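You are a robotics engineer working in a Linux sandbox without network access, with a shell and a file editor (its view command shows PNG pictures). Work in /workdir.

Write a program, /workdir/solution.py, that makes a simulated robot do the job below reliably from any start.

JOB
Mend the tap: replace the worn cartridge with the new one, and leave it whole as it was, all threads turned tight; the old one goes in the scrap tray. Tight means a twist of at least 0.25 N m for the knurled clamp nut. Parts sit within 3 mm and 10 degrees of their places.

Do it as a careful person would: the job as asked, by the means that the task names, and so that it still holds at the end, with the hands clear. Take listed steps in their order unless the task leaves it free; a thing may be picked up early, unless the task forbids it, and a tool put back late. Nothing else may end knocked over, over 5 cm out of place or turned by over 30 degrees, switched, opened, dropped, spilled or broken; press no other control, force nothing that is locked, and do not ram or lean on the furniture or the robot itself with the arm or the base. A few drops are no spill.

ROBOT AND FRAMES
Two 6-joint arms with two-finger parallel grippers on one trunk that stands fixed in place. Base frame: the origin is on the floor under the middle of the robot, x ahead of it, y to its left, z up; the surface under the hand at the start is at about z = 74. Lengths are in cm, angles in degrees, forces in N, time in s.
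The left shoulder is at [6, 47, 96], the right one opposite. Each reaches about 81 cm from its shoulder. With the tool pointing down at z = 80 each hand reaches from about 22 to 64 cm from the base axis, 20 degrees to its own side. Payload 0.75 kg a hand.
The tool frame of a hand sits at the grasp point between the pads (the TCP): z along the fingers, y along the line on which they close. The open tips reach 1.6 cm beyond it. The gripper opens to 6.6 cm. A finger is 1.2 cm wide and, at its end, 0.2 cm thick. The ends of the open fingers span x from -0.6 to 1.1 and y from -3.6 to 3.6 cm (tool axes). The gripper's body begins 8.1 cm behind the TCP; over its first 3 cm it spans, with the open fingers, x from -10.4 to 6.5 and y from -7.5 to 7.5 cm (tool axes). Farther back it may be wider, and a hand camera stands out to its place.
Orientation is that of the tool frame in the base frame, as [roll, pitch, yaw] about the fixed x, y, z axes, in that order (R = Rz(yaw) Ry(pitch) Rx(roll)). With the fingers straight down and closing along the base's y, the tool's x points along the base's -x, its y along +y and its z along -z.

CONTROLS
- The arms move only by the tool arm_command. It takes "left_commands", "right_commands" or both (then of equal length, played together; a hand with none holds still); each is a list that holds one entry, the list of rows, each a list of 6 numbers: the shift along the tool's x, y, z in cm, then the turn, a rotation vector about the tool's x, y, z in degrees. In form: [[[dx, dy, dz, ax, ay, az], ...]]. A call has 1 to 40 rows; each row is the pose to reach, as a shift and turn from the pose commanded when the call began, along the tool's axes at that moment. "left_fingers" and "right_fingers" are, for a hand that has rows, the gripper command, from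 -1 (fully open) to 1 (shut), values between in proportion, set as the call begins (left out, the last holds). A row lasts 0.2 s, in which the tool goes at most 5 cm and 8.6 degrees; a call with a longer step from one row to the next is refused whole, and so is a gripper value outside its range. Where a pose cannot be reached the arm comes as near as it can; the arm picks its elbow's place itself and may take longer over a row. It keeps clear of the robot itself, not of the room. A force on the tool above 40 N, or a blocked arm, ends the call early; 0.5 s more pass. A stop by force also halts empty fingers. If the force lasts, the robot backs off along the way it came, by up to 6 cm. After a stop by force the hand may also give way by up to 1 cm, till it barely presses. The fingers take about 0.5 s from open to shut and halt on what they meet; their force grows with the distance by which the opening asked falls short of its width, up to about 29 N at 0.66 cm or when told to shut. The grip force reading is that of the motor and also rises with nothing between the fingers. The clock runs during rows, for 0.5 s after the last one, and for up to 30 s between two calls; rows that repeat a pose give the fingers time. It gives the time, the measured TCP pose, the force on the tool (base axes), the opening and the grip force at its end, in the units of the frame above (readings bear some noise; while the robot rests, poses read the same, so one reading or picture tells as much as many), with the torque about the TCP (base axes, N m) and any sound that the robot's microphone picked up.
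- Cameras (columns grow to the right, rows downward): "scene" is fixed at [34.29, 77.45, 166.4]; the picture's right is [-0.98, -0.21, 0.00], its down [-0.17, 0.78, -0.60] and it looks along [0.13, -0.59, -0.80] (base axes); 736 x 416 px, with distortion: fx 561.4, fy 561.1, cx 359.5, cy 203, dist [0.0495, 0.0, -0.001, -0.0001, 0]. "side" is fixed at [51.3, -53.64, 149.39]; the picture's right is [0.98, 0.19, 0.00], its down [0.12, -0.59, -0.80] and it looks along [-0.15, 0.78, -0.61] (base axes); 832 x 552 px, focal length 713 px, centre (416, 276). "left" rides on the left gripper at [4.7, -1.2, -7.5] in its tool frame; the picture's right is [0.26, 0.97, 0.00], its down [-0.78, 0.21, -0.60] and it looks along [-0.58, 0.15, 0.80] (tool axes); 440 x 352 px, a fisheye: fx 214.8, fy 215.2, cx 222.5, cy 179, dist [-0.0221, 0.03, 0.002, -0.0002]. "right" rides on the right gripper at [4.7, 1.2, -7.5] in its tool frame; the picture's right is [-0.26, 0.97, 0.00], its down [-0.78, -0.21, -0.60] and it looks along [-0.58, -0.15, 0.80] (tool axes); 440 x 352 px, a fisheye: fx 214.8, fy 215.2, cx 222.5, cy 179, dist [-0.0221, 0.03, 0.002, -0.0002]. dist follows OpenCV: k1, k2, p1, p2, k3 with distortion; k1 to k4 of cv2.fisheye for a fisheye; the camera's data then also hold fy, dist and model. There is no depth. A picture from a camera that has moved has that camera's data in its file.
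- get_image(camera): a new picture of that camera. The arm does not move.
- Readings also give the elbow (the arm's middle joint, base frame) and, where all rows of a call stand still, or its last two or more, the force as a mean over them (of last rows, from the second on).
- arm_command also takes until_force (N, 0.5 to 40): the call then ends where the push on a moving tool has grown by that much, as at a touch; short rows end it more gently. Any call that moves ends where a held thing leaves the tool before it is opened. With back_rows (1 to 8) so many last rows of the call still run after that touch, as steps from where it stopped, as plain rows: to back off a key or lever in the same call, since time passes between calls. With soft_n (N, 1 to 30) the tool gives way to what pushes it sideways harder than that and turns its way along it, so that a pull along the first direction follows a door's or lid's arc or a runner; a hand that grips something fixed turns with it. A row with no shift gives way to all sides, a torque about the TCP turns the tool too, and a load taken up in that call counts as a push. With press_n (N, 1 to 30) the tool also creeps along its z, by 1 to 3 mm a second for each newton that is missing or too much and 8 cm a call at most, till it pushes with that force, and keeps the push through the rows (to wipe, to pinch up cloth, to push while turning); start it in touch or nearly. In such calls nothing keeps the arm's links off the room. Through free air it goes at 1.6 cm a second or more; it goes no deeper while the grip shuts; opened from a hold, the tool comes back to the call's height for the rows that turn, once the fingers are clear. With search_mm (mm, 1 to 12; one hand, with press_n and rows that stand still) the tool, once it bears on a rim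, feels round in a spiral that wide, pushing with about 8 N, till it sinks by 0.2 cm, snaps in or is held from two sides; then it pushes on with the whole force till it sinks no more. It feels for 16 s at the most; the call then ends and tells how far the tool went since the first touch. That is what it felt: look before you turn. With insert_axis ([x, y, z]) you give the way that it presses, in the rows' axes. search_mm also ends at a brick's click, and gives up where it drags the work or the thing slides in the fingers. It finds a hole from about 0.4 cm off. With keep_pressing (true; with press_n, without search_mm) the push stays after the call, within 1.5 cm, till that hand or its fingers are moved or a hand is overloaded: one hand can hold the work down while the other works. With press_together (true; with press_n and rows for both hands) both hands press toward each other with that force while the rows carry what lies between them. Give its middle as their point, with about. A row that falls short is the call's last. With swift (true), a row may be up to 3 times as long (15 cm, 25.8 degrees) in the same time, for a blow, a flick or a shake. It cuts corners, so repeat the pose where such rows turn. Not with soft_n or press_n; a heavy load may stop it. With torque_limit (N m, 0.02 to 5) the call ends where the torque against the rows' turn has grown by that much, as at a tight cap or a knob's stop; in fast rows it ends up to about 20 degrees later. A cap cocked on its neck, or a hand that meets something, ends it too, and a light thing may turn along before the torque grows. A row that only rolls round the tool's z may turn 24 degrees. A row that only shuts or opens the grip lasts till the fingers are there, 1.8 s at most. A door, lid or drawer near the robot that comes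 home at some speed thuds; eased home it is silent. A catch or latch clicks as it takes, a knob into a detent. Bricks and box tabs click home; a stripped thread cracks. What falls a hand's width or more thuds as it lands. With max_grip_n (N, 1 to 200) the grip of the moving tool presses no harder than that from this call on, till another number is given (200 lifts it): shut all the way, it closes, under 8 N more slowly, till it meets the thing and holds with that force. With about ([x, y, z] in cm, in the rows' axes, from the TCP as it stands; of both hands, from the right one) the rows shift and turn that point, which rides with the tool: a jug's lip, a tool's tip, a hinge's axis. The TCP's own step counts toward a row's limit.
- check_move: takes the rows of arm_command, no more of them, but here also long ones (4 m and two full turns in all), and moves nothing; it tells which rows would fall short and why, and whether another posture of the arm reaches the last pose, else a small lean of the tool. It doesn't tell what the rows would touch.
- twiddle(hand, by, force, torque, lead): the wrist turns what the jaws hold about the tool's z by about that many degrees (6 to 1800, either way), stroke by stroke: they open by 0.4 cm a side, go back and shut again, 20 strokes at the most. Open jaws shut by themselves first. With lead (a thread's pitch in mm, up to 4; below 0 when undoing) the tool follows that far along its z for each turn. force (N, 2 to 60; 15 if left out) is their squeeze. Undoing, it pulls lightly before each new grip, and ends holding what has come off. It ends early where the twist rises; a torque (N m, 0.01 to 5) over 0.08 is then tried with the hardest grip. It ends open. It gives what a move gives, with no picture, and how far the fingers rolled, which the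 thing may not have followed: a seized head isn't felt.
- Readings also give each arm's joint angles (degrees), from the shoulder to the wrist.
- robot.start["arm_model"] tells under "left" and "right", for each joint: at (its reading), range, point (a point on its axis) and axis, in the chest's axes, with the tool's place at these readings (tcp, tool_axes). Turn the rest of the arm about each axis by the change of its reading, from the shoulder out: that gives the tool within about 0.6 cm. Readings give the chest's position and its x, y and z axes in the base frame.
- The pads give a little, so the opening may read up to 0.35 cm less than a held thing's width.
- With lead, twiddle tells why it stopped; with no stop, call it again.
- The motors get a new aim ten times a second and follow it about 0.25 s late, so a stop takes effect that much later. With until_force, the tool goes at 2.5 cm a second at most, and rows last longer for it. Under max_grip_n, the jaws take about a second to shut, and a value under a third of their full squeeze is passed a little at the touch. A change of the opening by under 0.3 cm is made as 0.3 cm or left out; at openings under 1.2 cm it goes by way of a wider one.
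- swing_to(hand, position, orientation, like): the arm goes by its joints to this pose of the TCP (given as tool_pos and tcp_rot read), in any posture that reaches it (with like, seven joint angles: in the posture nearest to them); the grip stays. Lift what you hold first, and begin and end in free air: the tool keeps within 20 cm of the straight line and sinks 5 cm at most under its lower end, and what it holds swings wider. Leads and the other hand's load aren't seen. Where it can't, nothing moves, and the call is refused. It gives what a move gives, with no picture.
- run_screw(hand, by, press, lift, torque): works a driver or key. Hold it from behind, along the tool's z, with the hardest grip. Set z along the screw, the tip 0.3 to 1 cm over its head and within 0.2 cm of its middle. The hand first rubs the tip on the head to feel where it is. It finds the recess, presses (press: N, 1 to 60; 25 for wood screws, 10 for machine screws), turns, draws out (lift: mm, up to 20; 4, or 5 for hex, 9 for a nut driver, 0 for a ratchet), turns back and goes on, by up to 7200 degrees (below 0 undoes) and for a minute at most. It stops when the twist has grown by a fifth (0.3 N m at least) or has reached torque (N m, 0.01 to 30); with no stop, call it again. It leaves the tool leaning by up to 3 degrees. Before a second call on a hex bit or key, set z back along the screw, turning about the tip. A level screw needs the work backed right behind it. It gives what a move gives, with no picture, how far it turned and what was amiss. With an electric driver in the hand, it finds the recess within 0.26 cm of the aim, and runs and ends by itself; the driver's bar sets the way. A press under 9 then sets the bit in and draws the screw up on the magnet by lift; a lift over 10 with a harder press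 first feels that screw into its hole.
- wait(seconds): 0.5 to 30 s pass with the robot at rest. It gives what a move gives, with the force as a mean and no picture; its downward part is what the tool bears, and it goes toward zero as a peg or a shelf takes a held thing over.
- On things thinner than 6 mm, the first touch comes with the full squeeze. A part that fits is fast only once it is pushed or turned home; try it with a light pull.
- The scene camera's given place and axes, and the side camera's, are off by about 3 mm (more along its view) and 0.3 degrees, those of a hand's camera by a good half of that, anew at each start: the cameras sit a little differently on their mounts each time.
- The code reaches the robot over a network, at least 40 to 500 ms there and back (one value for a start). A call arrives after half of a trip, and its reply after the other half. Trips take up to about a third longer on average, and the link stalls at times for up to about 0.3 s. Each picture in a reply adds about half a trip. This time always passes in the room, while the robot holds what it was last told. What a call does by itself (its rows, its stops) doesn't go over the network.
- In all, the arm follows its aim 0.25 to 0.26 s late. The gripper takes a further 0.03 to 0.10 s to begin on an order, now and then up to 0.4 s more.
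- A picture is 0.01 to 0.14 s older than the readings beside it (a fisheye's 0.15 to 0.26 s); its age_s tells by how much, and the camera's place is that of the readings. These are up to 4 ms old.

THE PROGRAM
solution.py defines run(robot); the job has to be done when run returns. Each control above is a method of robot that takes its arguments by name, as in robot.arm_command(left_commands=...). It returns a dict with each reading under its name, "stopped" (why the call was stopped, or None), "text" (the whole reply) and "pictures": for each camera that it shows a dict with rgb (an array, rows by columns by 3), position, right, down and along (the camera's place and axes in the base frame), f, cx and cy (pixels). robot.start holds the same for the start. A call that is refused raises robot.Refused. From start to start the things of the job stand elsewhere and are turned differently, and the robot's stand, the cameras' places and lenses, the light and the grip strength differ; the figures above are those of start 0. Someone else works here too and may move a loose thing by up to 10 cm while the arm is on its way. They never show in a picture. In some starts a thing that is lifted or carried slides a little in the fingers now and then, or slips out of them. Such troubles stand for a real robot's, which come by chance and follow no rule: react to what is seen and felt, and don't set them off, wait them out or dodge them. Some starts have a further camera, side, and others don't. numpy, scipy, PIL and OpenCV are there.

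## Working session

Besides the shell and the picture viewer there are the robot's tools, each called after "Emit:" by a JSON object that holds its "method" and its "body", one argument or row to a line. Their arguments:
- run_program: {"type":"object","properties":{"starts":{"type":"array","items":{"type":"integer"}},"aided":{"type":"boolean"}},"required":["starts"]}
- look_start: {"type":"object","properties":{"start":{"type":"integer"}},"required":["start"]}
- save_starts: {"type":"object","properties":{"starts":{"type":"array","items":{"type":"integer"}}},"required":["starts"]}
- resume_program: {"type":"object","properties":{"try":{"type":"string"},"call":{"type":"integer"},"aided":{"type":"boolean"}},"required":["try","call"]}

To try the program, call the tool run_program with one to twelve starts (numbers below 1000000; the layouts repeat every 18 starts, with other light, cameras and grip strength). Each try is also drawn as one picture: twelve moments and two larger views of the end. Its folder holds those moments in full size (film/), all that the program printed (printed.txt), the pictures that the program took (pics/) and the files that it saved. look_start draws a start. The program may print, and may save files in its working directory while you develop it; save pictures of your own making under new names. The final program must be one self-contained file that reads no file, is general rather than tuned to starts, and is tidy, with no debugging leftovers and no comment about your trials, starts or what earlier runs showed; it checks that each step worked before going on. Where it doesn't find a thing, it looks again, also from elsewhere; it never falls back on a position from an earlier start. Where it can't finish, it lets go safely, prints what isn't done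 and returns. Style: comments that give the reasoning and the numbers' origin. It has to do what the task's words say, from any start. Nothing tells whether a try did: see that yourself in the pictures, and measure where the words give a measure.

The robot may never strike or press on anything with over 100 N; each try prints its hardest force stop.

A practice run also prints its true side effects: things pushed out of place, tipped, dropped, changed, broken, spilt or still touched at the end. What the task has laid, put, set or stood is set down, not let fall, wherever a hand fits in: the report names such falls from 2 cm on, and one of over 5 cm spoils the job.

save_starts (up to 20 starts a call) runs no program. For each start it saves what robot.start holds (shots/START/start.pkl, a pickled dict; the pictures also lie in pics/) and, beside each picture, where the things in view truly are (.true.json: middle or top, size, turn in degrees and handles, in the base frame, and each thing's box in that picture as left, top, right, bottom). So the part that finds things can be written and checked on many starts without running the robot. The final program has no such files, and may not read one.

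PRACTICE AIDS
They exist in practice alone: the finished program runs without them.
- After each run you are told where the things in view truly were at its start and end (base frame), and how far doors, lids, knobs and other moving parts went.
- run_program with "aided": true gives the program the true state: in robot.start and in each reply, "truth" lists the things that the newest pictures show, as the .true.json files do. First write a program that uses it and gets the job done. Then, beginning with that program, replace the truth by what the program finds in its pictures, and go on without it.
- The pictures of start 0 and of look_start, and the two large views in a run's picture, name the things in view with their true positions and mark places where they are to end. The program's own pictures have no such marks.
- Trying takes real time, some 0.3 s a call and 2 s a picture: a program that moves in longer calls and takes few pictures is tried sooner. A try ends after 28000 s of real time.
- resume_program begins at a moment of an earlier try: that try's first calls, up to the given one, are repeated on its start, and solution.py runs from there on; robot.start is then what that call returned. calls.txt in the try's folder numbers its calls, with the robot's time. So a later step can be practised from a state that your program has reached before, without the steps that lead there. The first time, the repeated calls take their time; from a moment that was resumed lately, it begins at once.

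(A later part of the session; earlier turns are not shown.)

```bash
cd /workdir; cat src/d_hand.py src/e_find.py
```

```text
# ---------------------------------------------------------------------------------------------
# A hand
# ---------------------------------------------------------------------------------------------

class Hand:
    """One arm with its gripper and camera.  p and R are the tool's true pose."""

    OPEN = 6.6
    MATCHED = 0.6       # the least correlation of a picture with the map that counts as a match
    TRAVEL_Z = 96.0     # a cartridge hanging from here passes 4 cm over the tap's collar
    # The outline of the +y fingertip, open, as the hand's camera sees it (tool axes).
    FINGERTIP = np.array([[1.04, 4.32, 0.38], [0.91, 3.3, 1.65],
                          [-0.09, 3.27, 1.58], [-0.85, 3.5, -0.51]])

    def __init__(self, robot, side, bench):
        self.robot, self.side, self.bench = robot, side, bench
        self.shoulder = np.array([6.0, 47.0 if side == "left" else -47.0, 96.0])
        self._take(robot.start)
        self.aim_p, self.aim_R = self.sagless(self.read_p, self.read_R)     # the commanded pose
        self.shift, self.twist = np.zeros(3), np.eye(3)         # the true pose less the one read
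        self.matched_at, self.score = None, 0.0
        self.part, self.grasp, self.lean = None, None, 0        # what it holds, and how
        self.home = np.array([28.0, 1.05 * self.shoulder[1], 104.0])
        view = View(robot.start["pictures"][side])
        self.mount_R = self.read_R.T @ view.R
        self.mount = self._find_mount(view.placed(self.read_R.T @ (view.p - self.read_p), self.mount_R))

    def _take(self, reply):
        def reading(name):
            return np.array(reply[f"{self.side}_{name}"], float)
        self.read_p = reading("tool_pos")
        self.read_R = Rotation.from_euler("xyz", reading("tcp_rot"), degrees=True).as_matrix()
        self.force, self.moment = reading("contact_force"), reading("moment")
        self.width = float(reading("width"))
        self.joints = reading("joint angles")
        # The roll of forearm and wrist together: about the tool's yaw, counted from the arm's line.
        self.wrist = (self.joints[4] + self.joints[6]) * (1 if self.side == "left" else -1)
        self.stopped = reply.get("stopped")

    def _find_mount(self, view):
        """The camera's true place on the gripper, from the dark fingertips in its picture."""
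        points, tangents = [], []
        for side in (-1, 1):
            corners = self.FINGERTIP * [1, side, 1]
            for a, b in zip(corners, corners[1:]):
                points += [a + t * (b - a) for t in np.linspace(0.15, 0.85, 8)]
                tangents += [side * (a - b)] * 8
        points, tangents = np.array(points), np.array(tangents)
        grey, given = view.rgb.astype(float).mean(2), view.p
        for reach in (10, 5, 3):
            edges, normals, _ = find_edges(view, grey, points, tangents, reach, signed=True)

            def misfit(p):
                off = ((view.placed(p, view.R).project(points) - edges) * normals).sum(1)
                return np.r_[off, p - given]
            view = view.placed(least_squares(misfit, view.p, loss="cauchy", f_scale=0.5).x, view.R)
        return view.p

    @property
    def p(self):
        return self.read_p + self.shift

    @property
    def R(self):
        return self.twist @ self.read_R

    def azimuth(self, place):
        """The direction in which the arm reaches out for a place: the middle of the wrist's yaw."""
        return bearing(place - self.shoulder)

    def facing(self, place, lean):
        """The yaw for working at a place: along the arm's line, as a rule.

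        Near by, a leaning hand would line up with the forearm, which is the wrist's dead point.
        """
        azimuth = self.azimuth(place)
        return azimuth - np.copysign(30, azimuth) * (lean > 20 and apart(place, self.shoulder) < 62)

    def yaws(self, place, lean):
        """That yaw, and others all round for where it does not do."""
        yaw, azimuth = self.facing(place, lean), self.azimuth(place)
        others = [yaw + side * off for off in range(30, 151, 30) for side in (1, -1)]
        return [yaw] + [y for y in others if lean <= 20 or 25 < abs(wrap(y - azimuth)) < 165]

    def reaches(self, p, R):
        """The wrist lies 20 cm behind the tool point, and gets 60.6 cm from the shoulder."""
        return np.linalg.norm(p - 20 * R[:, 2] - self.shoulder) < 59.5

    def sagless(self, p, R):
        """The command that holds a pose: the arm's weight bends the shoulder, 1.3 degrees at 50 cm."""
        raised = turn(np.cross(p - self.shoulder, UP) * 1.3 / 50)
        return self.shoulder + raised @ (p - self.shoulder), raised @ R

    def within_reach(self, p, R):
        """A point, drawn toward the shoulder as far as the arm needs."""
        while not self.reaches(p, R) and apart(p, self.shoulder) > 30:
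            p = p - 0.25 * heading(self.azimuth(p))
        return p

    def overhead(self, place, R):
        """The point at travelling height over a place, or the nearest that the arm reaches."""
        return self.within_reach(at_height(place, max(place[2], self.TRAVEL_Z)), R)

    # -- holding ------------------------------------------------------------------------------

    def hold(self, part):
        """Note the part's pose in the tool's frame."""
        self.part, self.grasp = part, (self.R.T @ (part.foot - self.p), self.R.T @ part.R)

    def load(self):
        """The pose of the held part, if it still sits in the fingers as last noted."""
        return self.p + self.R @ self.grasp[0], self.R @ self.grasp[1]

    def yaw_for(self, direction):
        """The yaw at which the held part's x axis has this bearing."""
        return direction - bearing(tool_rot(0) @ self.grasp[1][:, 0])

    def carrying_to(self, foot, yaw, axis=UP):
        """The tool's pose, at about this yaw, that gives the held part this foot and axis."""
        R = tool_rot(yaw, self.lean)
        R = swing(R @ self.grasp[1][:, 2], axis) @ R
        return foot - R @ self.grasp[0], R

    # -- seeing -------------------------------------------------------------------------------

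    def look(self):
        """Take a picture, and measure the hand's true pose by it."""
        picture = self.robot.get_image(camera=self.side)["pictures"][self.side]
        view = View(picture).placed(self.p + self.R @ self.mount, self.R @ self.mount_R)
        # The readings' error changes by about 0.3 cm and 1 degree over 10 cm.
        way = 100 if self.matched_at is None else np.linalg.norm(self.read_p - self.matched_at)
        cm, degrees = min(1.5, 0.1 + 0.03 * way), min(3, 0.6 + 0.07 * way)
        found, self.score = self.bench.match(view, cm, degrees)
        if self.score < self.MATCHED and degrees < 2:
            found, self.score = self.bench.match(view, 0.6, 2)
        if self.score < self.MATCHED:
            return view
        R = found.R @ self.mount_R.T
        self.twist, self.shift = R @ self.read_R.T, found.p - R @ self.mount - self.read_p
        self.matched_at = self.read_p
        return found

    # -- moving -------------------------------------------------------------------------------

    def _command(self, rows, **options):
        """Play rows, and keep track of the commanded pose."""
        rows = [[float(v) for v in row] for row in rows]
        reply = self.robot.arm_command(**{f"{self.side}_commands": [rows]}, **options)
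        self._take(reply)
        self.aim_p = self.aim_p + self.aim_R @ rows[-1][:3]
        self.aim_R = self.aim_R @ turn(rows[-1][3:])
        # A stop, or a pose out of reach, makes where the arm got to the commanded pose.
        if self.stopped or "out of reach" in reply["text"]:
            self.aim_p, self.aim_R = self.read_p, self.read_R
        if self.grasp and (self.width < self.part.width - 0.5 or "left the tool" in str(self.stopped)):
            self.part.foot, self.grasp = self.load()[0], None
            raise Mishap(f"the {self.part.name} slipped")

    def press(self, force, seconds, way=-UP, **options):
        """Creep straight down (or up) till the hand pushes with this force; then stop pushing."""
        try:
            self._command([np.zeros(6)] * round(seconds / 0.2), press_n=force,
                          insert_axis=(self.aim_R.T @ way).tolist(), **options)
        finally:
            self.anchor()

    def anchor(self):
        """Command the measured pose anew, for pressing has moved the command by an unknown way."""
        p, R = self.sagless(self.read_p, self.read_R)
        with contextlib.suppress(self.robot.Refused):       # at the very end of the arm's reach
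            self._take(self.robot.swing_to(
                hand=self.side, position=p.tolist(), like=self.joints.tolist(),
                orientation=Rotation.from_matrix(R).as_euler("xyz", degrees=True).tolist()))
        self.aim_p, self.aim_R = p, R

    def nudge(self, shift, rotation=(0, 0, 0)):
        """Shift and turn the commanded pose (base axes), at most 2.5 cm and 8 degrees a row."""
        row = np.r_[self.aim_R.T @ shift, self.aim_R.T @ rotation]
        count = int(min(39, 1 + 1.58 * max(np.linalg.norm(shift) / 2.5, np.linalg.norm(rotation) / 8)))
        eased = (1 - np.cos(np.pi * np.arange(1, count + 1) / count)) / 2
        self._command([row * part for part in np.r_[eased, 1]])

    def roll(self, angle, rise=0.0, pace=20, **options):
        """Turn the last joint alone; counter-clockwise from above counts positive."""
        count = int(min(39, np.ceil(abs(angle) / pace)))
        row = np.array([0, 0, -rise, 0, 0, -angle])
        self._command([row * min(1, (i + 1) / count) for i in range(count + 1)], **options)

    def aim_at(self, p, R):
        """Command a pose as it is, without regard to where the hand has got to."""
        p, R = self.sagless(p - self.shift, self.twist.T @ R)
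        self.nudge(p - self.aim_p, turn_of(R @ self.aim_R.T))

    def relax(self):
        """Command the pose that the hand is in, so that it neither pushes nor springs off."""
        self.aim_at(self.p, self.R)

    def shut(self, force=200):
        """Shut the fingers; gives their opening, which says nothing if a jolt has halted them."""
        for _ in range(2):
            self._command([np.zeros(6)] * 2, max_grip_n=force, **{f"{self.side}_fingers": 1})
            if not self.stopped:
                return self.width
        raise Mishap(f"the {self.side} hand is caught on something")

    def open(self, width=OPEN):
        """Open the fingers; a jolt halts them, so the order may have to be repeated."""
        self.part = self.grasp = None
        for _ in range(4):
            self._command([np.zeros(6)] * 2, **{f"{self.side}_fingers": 1 - 2 * width / self.OPEN})
            if self.width > width - 0.3 and not self.stopped:
                return
        raise Trouble(f"the {self.side} gripper does not open")

    def move(self, p, R):
        """Go straight to a pose through free air, to within the joints' friction (1 to 4 cm)."""
        # A big change of yaw has to go the way round that the wrist's stops allow.
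        wrist = wrap(bearing(R[:, 1]) - 90 - self.azimuth(p))
        if abs(wrist - self.wrist) > 100:
            self.roll(np.clip(wrist, -160, 160) - self.wrist)
        self.aim_at(p, R)
        if self.stopped or np.linalg.norm(p - self.p) > 7:
            raise Trouble(f"the {self.side} arm did not get through")

    def correct(self, p, R):
        """Add the pose's error to the command.  Repeated, this works through the friction."""
        self.nudge(p - self.p, turn_of(self.twist.T @ R @ self.read_R.T))

    def lift(self, z):
        """Rise to about this height; friction holds a rising hand back by 1 to 4 cm."""
        z = min(z, self.TRAVEL_Z - 1)
        for _ in range(3):
            if self.p[2] < z - 1:
                self.nudge(self.within_reach(at_height(self.p, z + 1), self.R) - self.p)

    def travel(self, p, R):
        """Go over everything to a pose."""
        if apart(p, self.p) > 2.5 or np.linalg.norm(turn_of(R @ self.R.T)) > 20:
            if self.p[2] < self.TRAVEL_Z - 2:
                self.move(self.overhead(at_height(self.p, self.TRAVEL_Z + 1), self.R), self.R)
            if np.linalg.norm(self.overhead(p, R) - p) > 0.5:
                self.move(self.overhead(p, R), R)
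        self.move(p, R)

    def descend(self, p, R):
        """Go down to a grasp in steps, each of which corrects the sideways error.

        Gives False if something holds the hand up before it gets there.  The force reading is
        mostly friction, which swings by 5 N, so only its growth since the last free step counts.
        """
        free = None
        for _ in range(20):
            z, left = self.p[2], self.p[2] - p[2]
            if left < 0.04:
                return True
            asked = min(max(0.8, left / 3), left + 0.02)
            # From 2.8 cm down the open fingers pass the shroud, with 0.5 cm to spare.
            if left > 2.8 and abs(R[:2, 1] @ (p - self.p)[:2]) > 0.25:
                asked = np.clip(left - 3.4, 0, asked)
            self.correct(at_height(p, z - asked), R)
            if z - self.p[2] > 0.6 * asked:
                free = self.force[2] if free is None else min(self.force[2], free + 1)
            if self.stopped or self.force[2] > 8 + (5 if free is None else free):
                break
        return self.p[2] < p[2] + 0.4

    def hold_out(self, p, yaw, direction):
        """Go to a place with the fingers down, at this yaw, and raise them till they point level."""
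        self.travel(p, tool_rot(yaw))
        self.aim_at(p, swing(-UP, heading(direction)) @ tool_rot(yaw))

    def withdraw(self):
        """If the fingers point level, back off along them and point them down again."""
        if self.R[2, 2] > -0.3:
            self.nudge(-8 * self.R[:, 2])
            self.aim_at(self.p, swing(self.R[:, 2], -UP) @ self.R)

    def let_go(self):
        """Open and back off; what still hangs in the fingers is lowered first, 8 cm a press."""
        self.grasp = None
        if self.part and self.shut(self.part.squeeze) > 0.5:
            self.withdraw()
            for _ in range(3):
                self.press(3, 6.0)
        if self.width < self.OPEN - 0.3:
            self.open()
        self.withdraw()
        self.lift(self.p[2] + 4)

    def park(self):
        """Out of the other arm's way and of the fixed camera's view."""
        if np.linalg.norm(self.p - self.home) > 5:
            self.travel(self.home, tool_rot(0))


# ---------------------------------------------------------------------------------------------
# Finding things by their colours (as tints, so against the bench; grey is -0.2, -0.33)
# ---------------------------------------------------------------------------------------------

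DOT_GAP = 1.2       # between the red and the blue dot on the lever


def is_block(red, yellow, light):
    return (red > 0.09) & (red < 0.38) & (yellow > -0.08) & (light < -0.25) & (light > -1.2)


def is_tray(red, yellow, light):
    return (red > 0.3) & (yellow < -0.05) & (light > -1.6)


def is_blue(red, yellow, light):
    return (red < -0.36) & (yellow < -0.6)


def is_wood(red, yellow, light):
    return (np.abs(red) < 0.1) & (np.abs(yellow) < 0.2) & (light > -0.9)


def colour_map(view, colour, grid):
    """The share of that colour at the points of a level grid."""
    mask = colour(*np.moveaxis(view.tint(), 2, 0)) & view.shows(view.pixels(), 0)
    return view.sample(mask.astype(np.float32), grid)


def find_block(view):
    """The middle of the brown block that bears the tap (3 cm high, 10 by 14), or None."""
    grid = level_grid([47, 15], BENCH_Z + 3, 30, 0.25)
    brown = colour_map(view, is_block, grid)
    i, j = np.unravel_index(blur(brown, 16).argmax(), brown.shape)
    brown *= np.linalg.norm(grid - grid[i, j], axis=2) < 13
    brown = cv2.morphologyEx(brown, cv2.MORPH_OPEN, disc(3))
    if brown.sum() / 16 < 50:       # cm2; the tap itself hides a third of the block
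        return None
    return at_height(cv2.minAreaRect(grid[brown > 0.5][:, :2].astype(np.float32))[0], BENCH_Z)


def find_tray(view, near, reach):
    """The middle of the red tray (12 by 10, 2.5 high) within `reach` of a place, or None.

    The rectangle is sought that holds the most red and the least wood, so it may be partly hidden.
    """
    cell = 0.25
    grid = level_grid(near, BENCH_Z + 1.5, reach + 8, cell)
    votes = (colour_map(view, is_tray, grid) - colour_map(view, is_wood, grid)) * cell ** 2
    square = level_grid((0, 0), 0, 8, cell)
    areas = np.max([cv2.filter2D(votes, -1, np.float32(
        (np.abs(square @ heading(a)) < 6) & (np.abs(square @ heading(a + 90)) < 5)))
        for a in range(0, 180, 6)], axis=0)
    if areas.max() < 55:            # cm2, of 120
        return None
    return at_height(grid[areas > areas.max() - 2].mean(0), BENCH_Z)


def find_blue(view, near, reach):
    """The foot of the blue cartridge within `reach` of a place, or None.

    It is blue from 1 to 4.5 cm over the bench and, unlike the leaflet's print, stands on wood.
    """
    cell = 0.25
    levels = [level_grid(near, BENCH_Z + z, reach + 5, cell) for z in (0, 1.5, 3, 4.5)]
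    blue = np.mean([blur(colour_map(view, is_blue, grid), 0.6 / cell) for grid in levels[1:]], axis=0)
    score = blue * (blur(colour_map(view, is_wood, levels[0]), 3 / cell) > 0.25)
    if score.max() < 0.45:
        return None
    return levels[0][np.unravel_index(score.argmax(), score.shape)]


def find_changes(before, after):
    """Where two pictures of the fixed camera show a small thing more on the bench; the clearest first."""
    cell = 0.5
    grid = level_grid([48, 15], BENCH_Z + 1.5, 60, cell)
    change = np.linalg.norm(after.sample(after.tint() - before.tint(), grid) * [2, 1, 1], axis=2)
    change = np.minimum(change, 0.5) * colour_map(before, is_wood, grid)
    # The arms and their shadows change wide areas, a part some 4 cm only.
    score = blur(change, 1.2 / cell) - 1.5 * blur(change, 5 / cell)
    peaks = (score == cv2.dilate(score, disc(5 / cell))) & (score > 0.02)
    peaks &= np.abs(grid[..., 0] - 46) < 29
    return grid[peaks][np.argsort(-score[peaks])]


def find_dots(view, near, reach):
    """The pixels of the red and the blue dot on a lever whose top is near this place, or None.

    The dots are 0.6 cm across and 1.2 cm apart.  Differences of the colour channels show them
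    alike whether the chrome round them mirrors something dark or light.
    """
    r, g, b = np.moveaxis(view.rgb.astype(np.float32), 2, 0)
    strengths, cell = (r - 2 * g + b, b - r), 0.075
    grid = level_grid(near, near[2], reach + 1.5, cell)
    red, blue = [blur(s, 0.15 / cell) - blur(s, 0.5 / cell)
                 for s in (view.sample(strength, grid) for strength in strengths)]
    best = 0, None
    for angle in range(0, 360, 10):
        step = heading(angle)[:2] * DOT_GAP / cell
        both = np.minimum(red, cv2.warpAffine(blue, np.c_[np.eye(2), -step[::-1]], blue.shape[::-1]))
        at = np.unravel_index(both.argmax(), both.shape)
        if both[at] > best[0]:
            best = both[at], grid[at] + np.outer([0, DOT_GAP], heading(angle))
    if best[0] < 6:                 # grey levels; the dots give 15 to 50, the rest under 4
        return None
    pixels, found = view.pixels(), []
    for strength, place in zip(strengths, best[1]):
        uv = view.project(place)
        for _ in range(3):
            size = np.linalg.norm(pixels - uv, axis=2) * np.linalg.norm(place - view.p) / view.focal[0]
            floor = np.median(strength[(size > 0.45) & (size < 0.7)])
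            weight = strength[size < 0.55] - floor
            weight = np.clip(weight / weight.max(), 0.3, 0.7) - 0.3
            uv = weight @ pixels[size < 0.55] / weight.sum()
        found.append(uv)
    return np.array(found)


def meet(origins, directions):
    """The point nearest to some rays."""
    across = np.eye(3) - directions[:, :, None] * directions[:, None, :]
    return np.linalg.solve(across.sum(0), np.einsum("nij,nj->i", across, origins))
```

```bash
cd /workdir; cat src/f_part.py
```

```text
# ---------------------------------------------------------------------------------------------
# The round parts
# ---------------------------------------------------------------------------------------------

GREY = (-0.19, -0.27)
PADS = np.array([0.25, 0, 0.8])     # the middle of the fingers' pads, in the tool's frame


class Part:
    """A round part of the tap.  Its pose (foot, R) is that of its foot, with z along its axis.

    Upside-down it stands and is handled alike; the pose is then that of the end it stands on.
    """

    name = ""
    drums = rims = ()   # its solid, as (radius, bottom, top), and its edges, as (radius, height)
    under_rims = ()     # the edges that it shows from below, if it can stand upside-down
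    hollow = (0, 0)     # the radius and height of the room inside it, which is open below
    matt = False        # whether its sides show too; polished ones mirror the wood
    face = None         # a circle (radius, height) on which it shows its tint (red, yellow)
    tint = None
    seat_z = None       # the height of its foot in the whole tap
    entry = None        # how far over its seat it can first catch on something
    sunk = None         # how far over its seat it is past that, and stops at worst in its fit
    tight_fit = False
    height_error = 0.3  # of what a picture gives for it on the tap
    grip = None         # the height of the tool point over its foot
    waist = None        # where along its axis the pads take it when it lies, if it can be stood up
    width = None        # the fingers' opening on it
    squeeze = 200       # newtons; 200 is all that the gripper has
    spans = (0,)        # the points along its x axis that need room on the bench
    aim = None          # the bearing that its x axis has in the tap, where that matters

    def __init__(self):
        self.foot, self.R, self.inverted = None, np.eye(3), False
        self.mishaps = 0
        self.reads_high = 0.0       # how much too high a picture puts it, as built: blur enlarges it
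        self.height = self.drums[-1][2]
        self.half = 0.42 * self.height                  # from its foot to the middle of its bulk
        self.lying_z = BENCH_Z + self.drums[0][0]       # the height of its axis when it lies

    def on_tap(self):
        return self.foot[2] > BENCH_Z + 8

    def lies(self):
        return self.R[2, 2] < 0.5

    def over_seat(self):
        """How much higher than as built the last picture showed it on the tap."""
        return self.foot[2] - self.seat_z - self.reads_high

    def sits_right(self, most):
        return self.over_seat() < most and not self.is_askew()

    def is_askew(self):
        return angle_between(self.R[:, 2], UP) > 10

    def middle(self):
        return self.foot + self.half * self.R[:, 2]

    def other_end(self, foot, R):
        """The pose that has its origin on the other end face, and the same x axis."""
        return foot + self.height * R[:, 2], R @ turn([180, 0, 0])

    def grasp_point(self, foot, R, axis=UP):
        """The tool point that has the pads' middle on its axis.

        A leaning fingertip reaches lower with its corner, so it is held that much higher.
        """
        return foot + (self.grip - 0.8 + 0.4 * np.linalg.norm(np.cross(R[:, 2], axis))) * axis - R @ PADS

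    def grasp_across(self, fingers, side):
        """The tool's pose on it as it lies; side 1 has the camera at its foot, -1 at its top."""
        closing = unit(np.cross(side * self.R[:, 2], fingers))
        R = np.c_[np.cross(closing, fingers), closing, fingers]
        return at_height(self.foot + self.waist * self.R[:, 2], self.lying_z + 0.2) - R @ PADS, R

    # -- its looks; from here to `fit`, poses are those of its true foot -----------------------

    def outline(self, view, foot, R, count):
        """Points and tangents (in the part's axes) of the contours that a camera sees."""
        eye, points, tangents, lying = R.T @ (view.p - foot), [], [], abs(R[2, 2]) < 0.5
        for radius, z in [*self.rims] * int(R[2, 2] > -0.5) + [*self.under_rims] * int(R[2, 2] < 0.5):
            for angle in np.linspace(0, 360, count * (1 + 2 * lying), endpoint=False):
                points.append(at_height(radius * heading(angle), z))
                tangents.append(heading(angle + 90))
        for radius, bottom, top in self.drums:
            if self.matt and apart(eye, (0, 0)) > 2 * radius:
                aside = np.degrees(np.arccos(radius / apart(eye, (0, 0))))
                for z in np.linspace(bottom + 0.3, top - 0.3, count * (1 + 2 * lying) // 8):
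                    points += [radius * heading(bearing(eye) + a) + z * UP for a in (-aside, aside)]
                    tangents += [UP, UP]
        points, tangents = np.array(points), np.array(tangents)
        sight = points[:, None] + unit(eye - points)[:, None] * np.arange(0.1, 8, 0.1)[:, None]
        r, z = np.hypot(sight[..., 0], sight[..., 1]), sight[..., 2]
        solid = np.any([(r < radius - 0.02) & (z > bottom) & (z < top)
                        for radius, bottom, top in self.drums], axis=0)
        hidden = (solid & ((r > self.hollow[0] + 0.02) | (z > self.hollow[1]))).any(1)
        if foot[2] > BENCH_Z + 8:       # on the tap, what is under the collar's rim is covered
            hidden |= foot[2] + points @ R[2] < COLLAR_Z - 0.5
        kept = np.flatnonzero(~hidden)
        if lying:                       # seen edge-on, the rims would outweigh the sides: thin them
            cell = 12 / count * view.focal[0] / np.linalg.norm(foot - view.p)
            kept = kept[np.unique(view.project(foot + points[kept] @ R.T) // cell, axis=0,
                                  return_index=True)[1]]
        return points[kept], tangents[kept]

    def marks(self, view, feet, R):
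        """How well (0 to 1) the part's markings show, for each of some places of its foot."""
        return np.ones(len(feet))

    def has_tint(self, view, foot, R):
        radius, z = self.face[0], self.face[1] if R[2, 2] > -0.5 else 0
        face = np.array([[at_height(radius * heading(a), z) for a in range(0, 360, 15)]])
        return apart(np.median(view.sample(view.tint(), foot + face @ R.T)[0], axis=0), self.tint) < 0.35

    def _guesses(self, view, foot, R, slack):
        """The few poses, within the slack, at which the most edges run along the contours.

        They come as (score, foot, R).
        """
        pixel = np.linalg.norm(foot + self.grip * R[:, 2] - view.p) / view.focal[0]
        step = max(2.5 * pixel, slack[0] / 60)
        shifts = np.stack(np.meshgrid(*[np.arange(-int(s / step), int(s / step) + 1) * step
                                        for s in slack]), -1).reshape(-1, 3)
        points, tangents = self.outline(view, foot, R, 24)
        scores = view.edges_along(foot + shifts[:, None] + points @ R.T, tangents @ R.T)
        scores *= self.marks(view, foot + shifts, R)
        guesses = []
        while len(guesses) < 4 and scores.max() > 0:
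            best = shifts[scores.argmax()]
            guesses.append((scores.max(), foot + best, R))
            scores[np.linalg.norm(shifts - best, axis=1) < 0.5] = 0
        return guesses

    def _refine(self, view, foot, R, prior, slack):
        """Fit the contours to the edges; gives the share of them that was seen, and the pose."""
        def pose(x):
            return prior + x[:3], R @ turn([x[3], x[4], 0])

        def off(x):
            at, rotation = pose(x)
            return ((view.project(at + points @ rotation.T) - edges) * normals).sum(1)

        def misfit(x):
            # Neighbouring edges err alike, so each counts little, and far ones hardly at all.
            return np.r_[0.5 * weight * np.arctan(off(x) / 0.7), 2 * x / slack]
        x = np.r_[foot - prior, 0, 0]
        for reach in (4, 3, 2):
            at, rotation = pose(x)
            points, tangents = self.outline(view, at, rotation, 48)
            edges, normals, steep = find_edges(view, view.rgb.astype(np.float32),
                                               at + points @ rotation.T, tangents @ rotation.T, reach)
            weight = np.clip(steep / 2 - 0.5, 0, 1)     # grain and noise give 1 grey level a pixel
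            x = x + least_squares(lambda step: misfit(x + step), np.zeros(5), max_nfev=15).x
        at, rotation = pose(x)
        seen = np.mean(weight * (np.abs(off(x)) < 1)) * self.marks(view, at[None], rotation)[0]
        return seen * self.has_tint(view, at, rotation), at, rotation

    def fit(self, view, foot, R, aside, height, tilt, inverted=None):
        """How well (0 to 1) the picture shows the part near a pose, and the pose that it shows.

        It may be off by so many cm aside and in height, and by so many degrees of tilt.
        """
        inverted = self.inverted if inverted is None else inverted
        swap = self.other_end if inverted else lambda *pose: pose
        slack, start = np.array([aside, aside, height, tilt, tilt]), swap(foot, R)
        guesses = self._guesses(view, *start, slack[:3])
        seen, *pose = max((self._refine(view, *guess, start[0], slack) for _, *guess in guesses),
                          key=lambda found: found[0], default=(0.0, *start))
        return seen, *swap(*pose)

    def fit_lying(self, view, near, reach):
        """As fit, for the part on its side within `reach` of a place, any way round."""
        def best(count, poses, slack):
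            starts = [(at_height(middle - self.half * axis, self.lying_z), swing(UP, axis))
                      for middle, axis in poses]
            guesses = [g for start in starts for g in self._guesses(view, *start, (slack, slack, 0))]
            return sorted(guesses, key=lambda guess: -guess[0])[:count]
        rough = best(6, [(near, heading(a)) for a in range(0, 360, 15)], reach)
        fine = best(3, [(foot + self.half * R[:, 2], turn(a * UP) @ R[:, 2])
                        for _, foot, R in rough for a in range(-12, 13, 3)], 0.7)
        fits = [self._refine(view, foot, R, foot, np.array([1, 1, 0.15, 8, 8])) for _, foot, R in fine]
        return max(fits, key=lambda found: found[0], default=(0.0, self.foot, self.R))

    def identify(self, view, near, reach):
        """As fit, for the part on the bench any way up; also gives whether it is upside-down."""
        near = at_height(near, BENCH_Z)
        fits = [(*self.fit(view, near, np.eye(3), reach, 0.15, 1.5, inverted), inverted)
                for inverted in ((False, True) if self.under_rims else (False,))]
        if self.waist:
            fits.append((*self.fit_lying(view, near, reach), False))
        return max(fits, key=lambda found: found[0])


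class Lever(Part):
    """Its x axis runs along the blade; the blue dot is on its +y side."""

    name = "lever"
    drums, rims = [(2.1, 0, 2.3), (1.9, 2.3, 2.57)], [(2.1, 2.3), (1.9, 2.57)]
    under_rims = [(2.08, 0), (0.6, 0)]
    face, tint = (1.4, 2.57), GREY
    seat_z, entry, sunk, tight_fit = BENCH_Z + 14.9, 1.7, 1.1, True
    width = 4.06
    spans = (0, 3.6, 7)

    @property
    def grip(self):
        """Upside-down its blade is under 1 cm from the bench, and the fingertips stay above it."""
        return 2.9 if self.inverted else 2.1

    def sits_right(self, most):
        return super().sits_right(most) and abs(wrap(bearing(self.R[:, 0]) - self.aim)) < 7

    def _guesses(self, view, foot, R, slack):
        if R[2, 2] < 0.5:
            return super()._guesses(view, foot, R, slack)
        dots = find_dots(view, foot + self.height * UP, slack[0])
        if dots is None:
            return []
        heights = foot[2] + self.height + np.arange(-int(slack[2] / 0.4), int(slack[2] / 0.4) + 1) * 0.4
        return [(1, (red + blue) / 2 - self.height * UP, turn(UP * (bearing(blue - red) - 90)))
                for red, blue in (view.hit(dots, z) for z in heights)]

    def _refine(self, view, foot, R, prior, slack):
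        """Upside-down it shows no dots; the blade's sides, 1.5 cm apart, then give its direction."""
        seen, foot, R = super()._refine(view, foot, R, prior, slack)
        if R[2, 2] < 0.5 and slack[0] > 1:
            sides = np.array([(x, y, 1.8) for x in np.arange(3.5, 9, 0.25) for y in (-0.75, 0.75)])
            turns = np.array([R @ turn(a * UP) for a in range(0, 360, 2)])
            scores = view.edges_along(foot + sides @ turns.transpose(0, 2, 1), turns[:, None, :, 0])
            seen, R = seen * min(1, scores.max() / 0.4), turns[scores.argmax()]
        return seen, foot, R

    def identify(self, view, near, reach):
        """Its two ends have much the same outline; where the dots show too, it is upright."""
        found = self.fit(view, at_height(near, BENCH_Z), np.eye(3), reach, 0.15, 1.5, False)
        return (*found, False) if found[0] > 0.5 else super().identify(view, near, reach)


class Shroud(Part):
    name = "shroud"
    drums, rims = [(2.75, 0, 3.3), (2.35, 3.3, 3.7)], [(2.75, 3.3), (2.35, 3.7), (1.2, 3.7)]
    under_rims, hollow = [(2.73, 0), (2.52, 0), (1.2, 2.7)], (2.52, 2.7)
    face, tint = (1.8, 3.7), GREY
    seat_z, entry, sunk, tight_fit = BENCH_Z + 11.1, 2.9, 1.5, True
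    grip, waist, width = 2.5, 1.9, 5.39


class Nut(Part):
    name = "clamp nut"
    drums, rims = [(2.45, 0, 2.47)], [(2.45, 2.47), (1.19, 2.47)]
    under_rims, hollow = [(2.47, 0), (2.18, 0), (1.25, 2.2)], (2.18, 2.2)
    face, tint = (1.8, 2.47), (0.07, 0.64)      # its inside is a deeper yellow than its top
    seat_z, entry, sunk = BENCH_Z + 11.5, 2.0, 0.85
    grip, waist, width = 2.2, 1.5, 4.86
    PITCH, THREAD = 0.15, 0.6       # cm a turn, and cm from tight to free


class Ring(Part):
    name = "pressure ring"
    drums, rims = [(1.9, 0, 0.85)], [(1.9, 0), (1.9, 0.85), (1.16, 0.85)]
    face, tint = (1.5, 0.85), GREY
    seat_z, entry, sunk = BENCH_Z + 12.6, 2.5, 0.35
    grip, width, squeeze = 1.85, 3.68, 15

    def grasp_point(self, foot, R, axis=UP):
        """On the tap the fingertips have to stay over the collar, which is wider than the ring."""
        return super().grasp_point(foot, R, axis) + 0.25 * UP * (foot[2] > BENCH_Z + 8)


class Cartridge(Part):
    """Body, neck and stem; it is held by the neck.  Its x axis points to the lug."""

    drums, matt = [(1.75, 0, 3.25), (1.06, 3.25, 5.3), (0.43, 5.3, 7.15)], True
    rims = [(1.75, 0.1), (1.75, 3.25), (1.06, 5.3), (0.43, 5.35), (0.43, 7.15)]
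    face = (0.75, 5.3)
    seat_z, entry, sunk, tight_fit = BENCH_Z + 9.3, 3.2, 2.6, True
    grip, waist, width = 5.55, 4.55, 2.06
    height_error = 0.8              # seated, it shows little more than its thin stem

    def marks(self, view, feet, R):
        """Lying, it shows a white band 0.9 cm from its foot, over a fifth lighter than its body."""
        if R[2, 2] > 0.5:
            return super().marks(view, feet, R)
        arc = [1.75 * turn(a * R[:, 2]) @ UP for a in range(-45, 46, 15)]
        below, band, above = [view.sample(view.tint(), feet[:, None] + z * R[:, 2] + arc)[..., 2]
                              for z in (0.4, 0.9, 1.5)]
        return np.clip((band - np.maximum(below, above)).mean(1) / 0.2, 0, 1)


class WornCartridge(Cartridge):
    name, tint = "worn cartridge", (-0.03, -0.13)

    def marks(self, view, feet, R):
        """It is as brown as the bench; standing, its dark olive stem tells it from the wood."""
        if R[2, 2] < 0.5:
            return super().marks(view, feet, R)
        stem = feet[:, None] + np.outer(np.linspace(5.8, 7, 7), R[:, 2])
        red, yellow, light = np.median(view.sample(view.tint(), stem), axis=1).T
        return (red - yellow / 2 < -0.06) & (light < -0.15)     # the stem gives -0.22 and -0.9


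class NewCartridge(Cartridge):
    name, tint = "new cartridge", (-0.62, -0.82)
    lug_read_at = None              # where it stood when the lug's direction was read


def find_collar(view, near):
    """The middle of the empty seat's brass rim, and the share of its outline that was seen.

    Only its outer edge (radius 2.07), where chrome turns yellow, is free of walls and shadows.
    """
    yellow = view.rgb[..., 0].astype(np.float32) - view.rgb[..., 2]
    outward = np.array([heading(a) for a in range(0, 360, 5)])

    def rim(xy):
        return at_height(xy, COLLAR_Z) + 2.07 * outward

    def off(xy):
        return ((view.project(rim(xy)) - edges) * normals).sum(1)
    middle = near[:2]
    for reach in (10, 5, 3):
        edges, normals, steep = find_edges(view, yellow, rim(middle), np.cross(UP, outward), reach,
                                           signed=True)
        weight = np.clip(steep / 6 - 0.3, 0, 1)
        middle = least_squares(lambda xy: weight * off(xy), middle, loss="cauchy", f_scale=0.5).x
    return at_height(middle, COLLAR_Z), np.mean(weight * (np.abs(off(middle)) < 1))


def find_mark(view, centre, radius, width):
    """The bearing of the bluest stretch, `width` cm long, of a level circle.

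    That is the blue lug against the wood, or the notch in the brass collar.  Also gives how many
    times more it stands out than any other stretch.
    """
    image = view.rgb[..., 2].astype(np.float32) - view.rgb[..., 1]
    angles = np.arange(0.0, 360)
    circle = centre + np.array([[(radius + d) * heading(a) for a in angles] for d in (-0.05, 0, 0.05)])
    profile = view.sample(image, circle).mean(0)
    profile = np.maximum(profile, 0.6 * np.median(profile))     # lit or shaded, yellow is yellow
    span = round(np.degrees(width / radius))
    profile = profile - median_filter(profile, 3 * span, mode="wrap")
    means = uniform_filter1d(profile, span, mode="wrap")
    off = wrap(angles - means.argmax())
    weight = (np.clip(profile / means.max(), 0.3, 0.7) - 0.3) * (np.abs(off) < 0.8 * span)
    return (wrap(means.argmax() + weight @ off / weight.sum()),
            means.max() / max(means[np.abs(off) > 1.2 * span].max(), 1.0))
```

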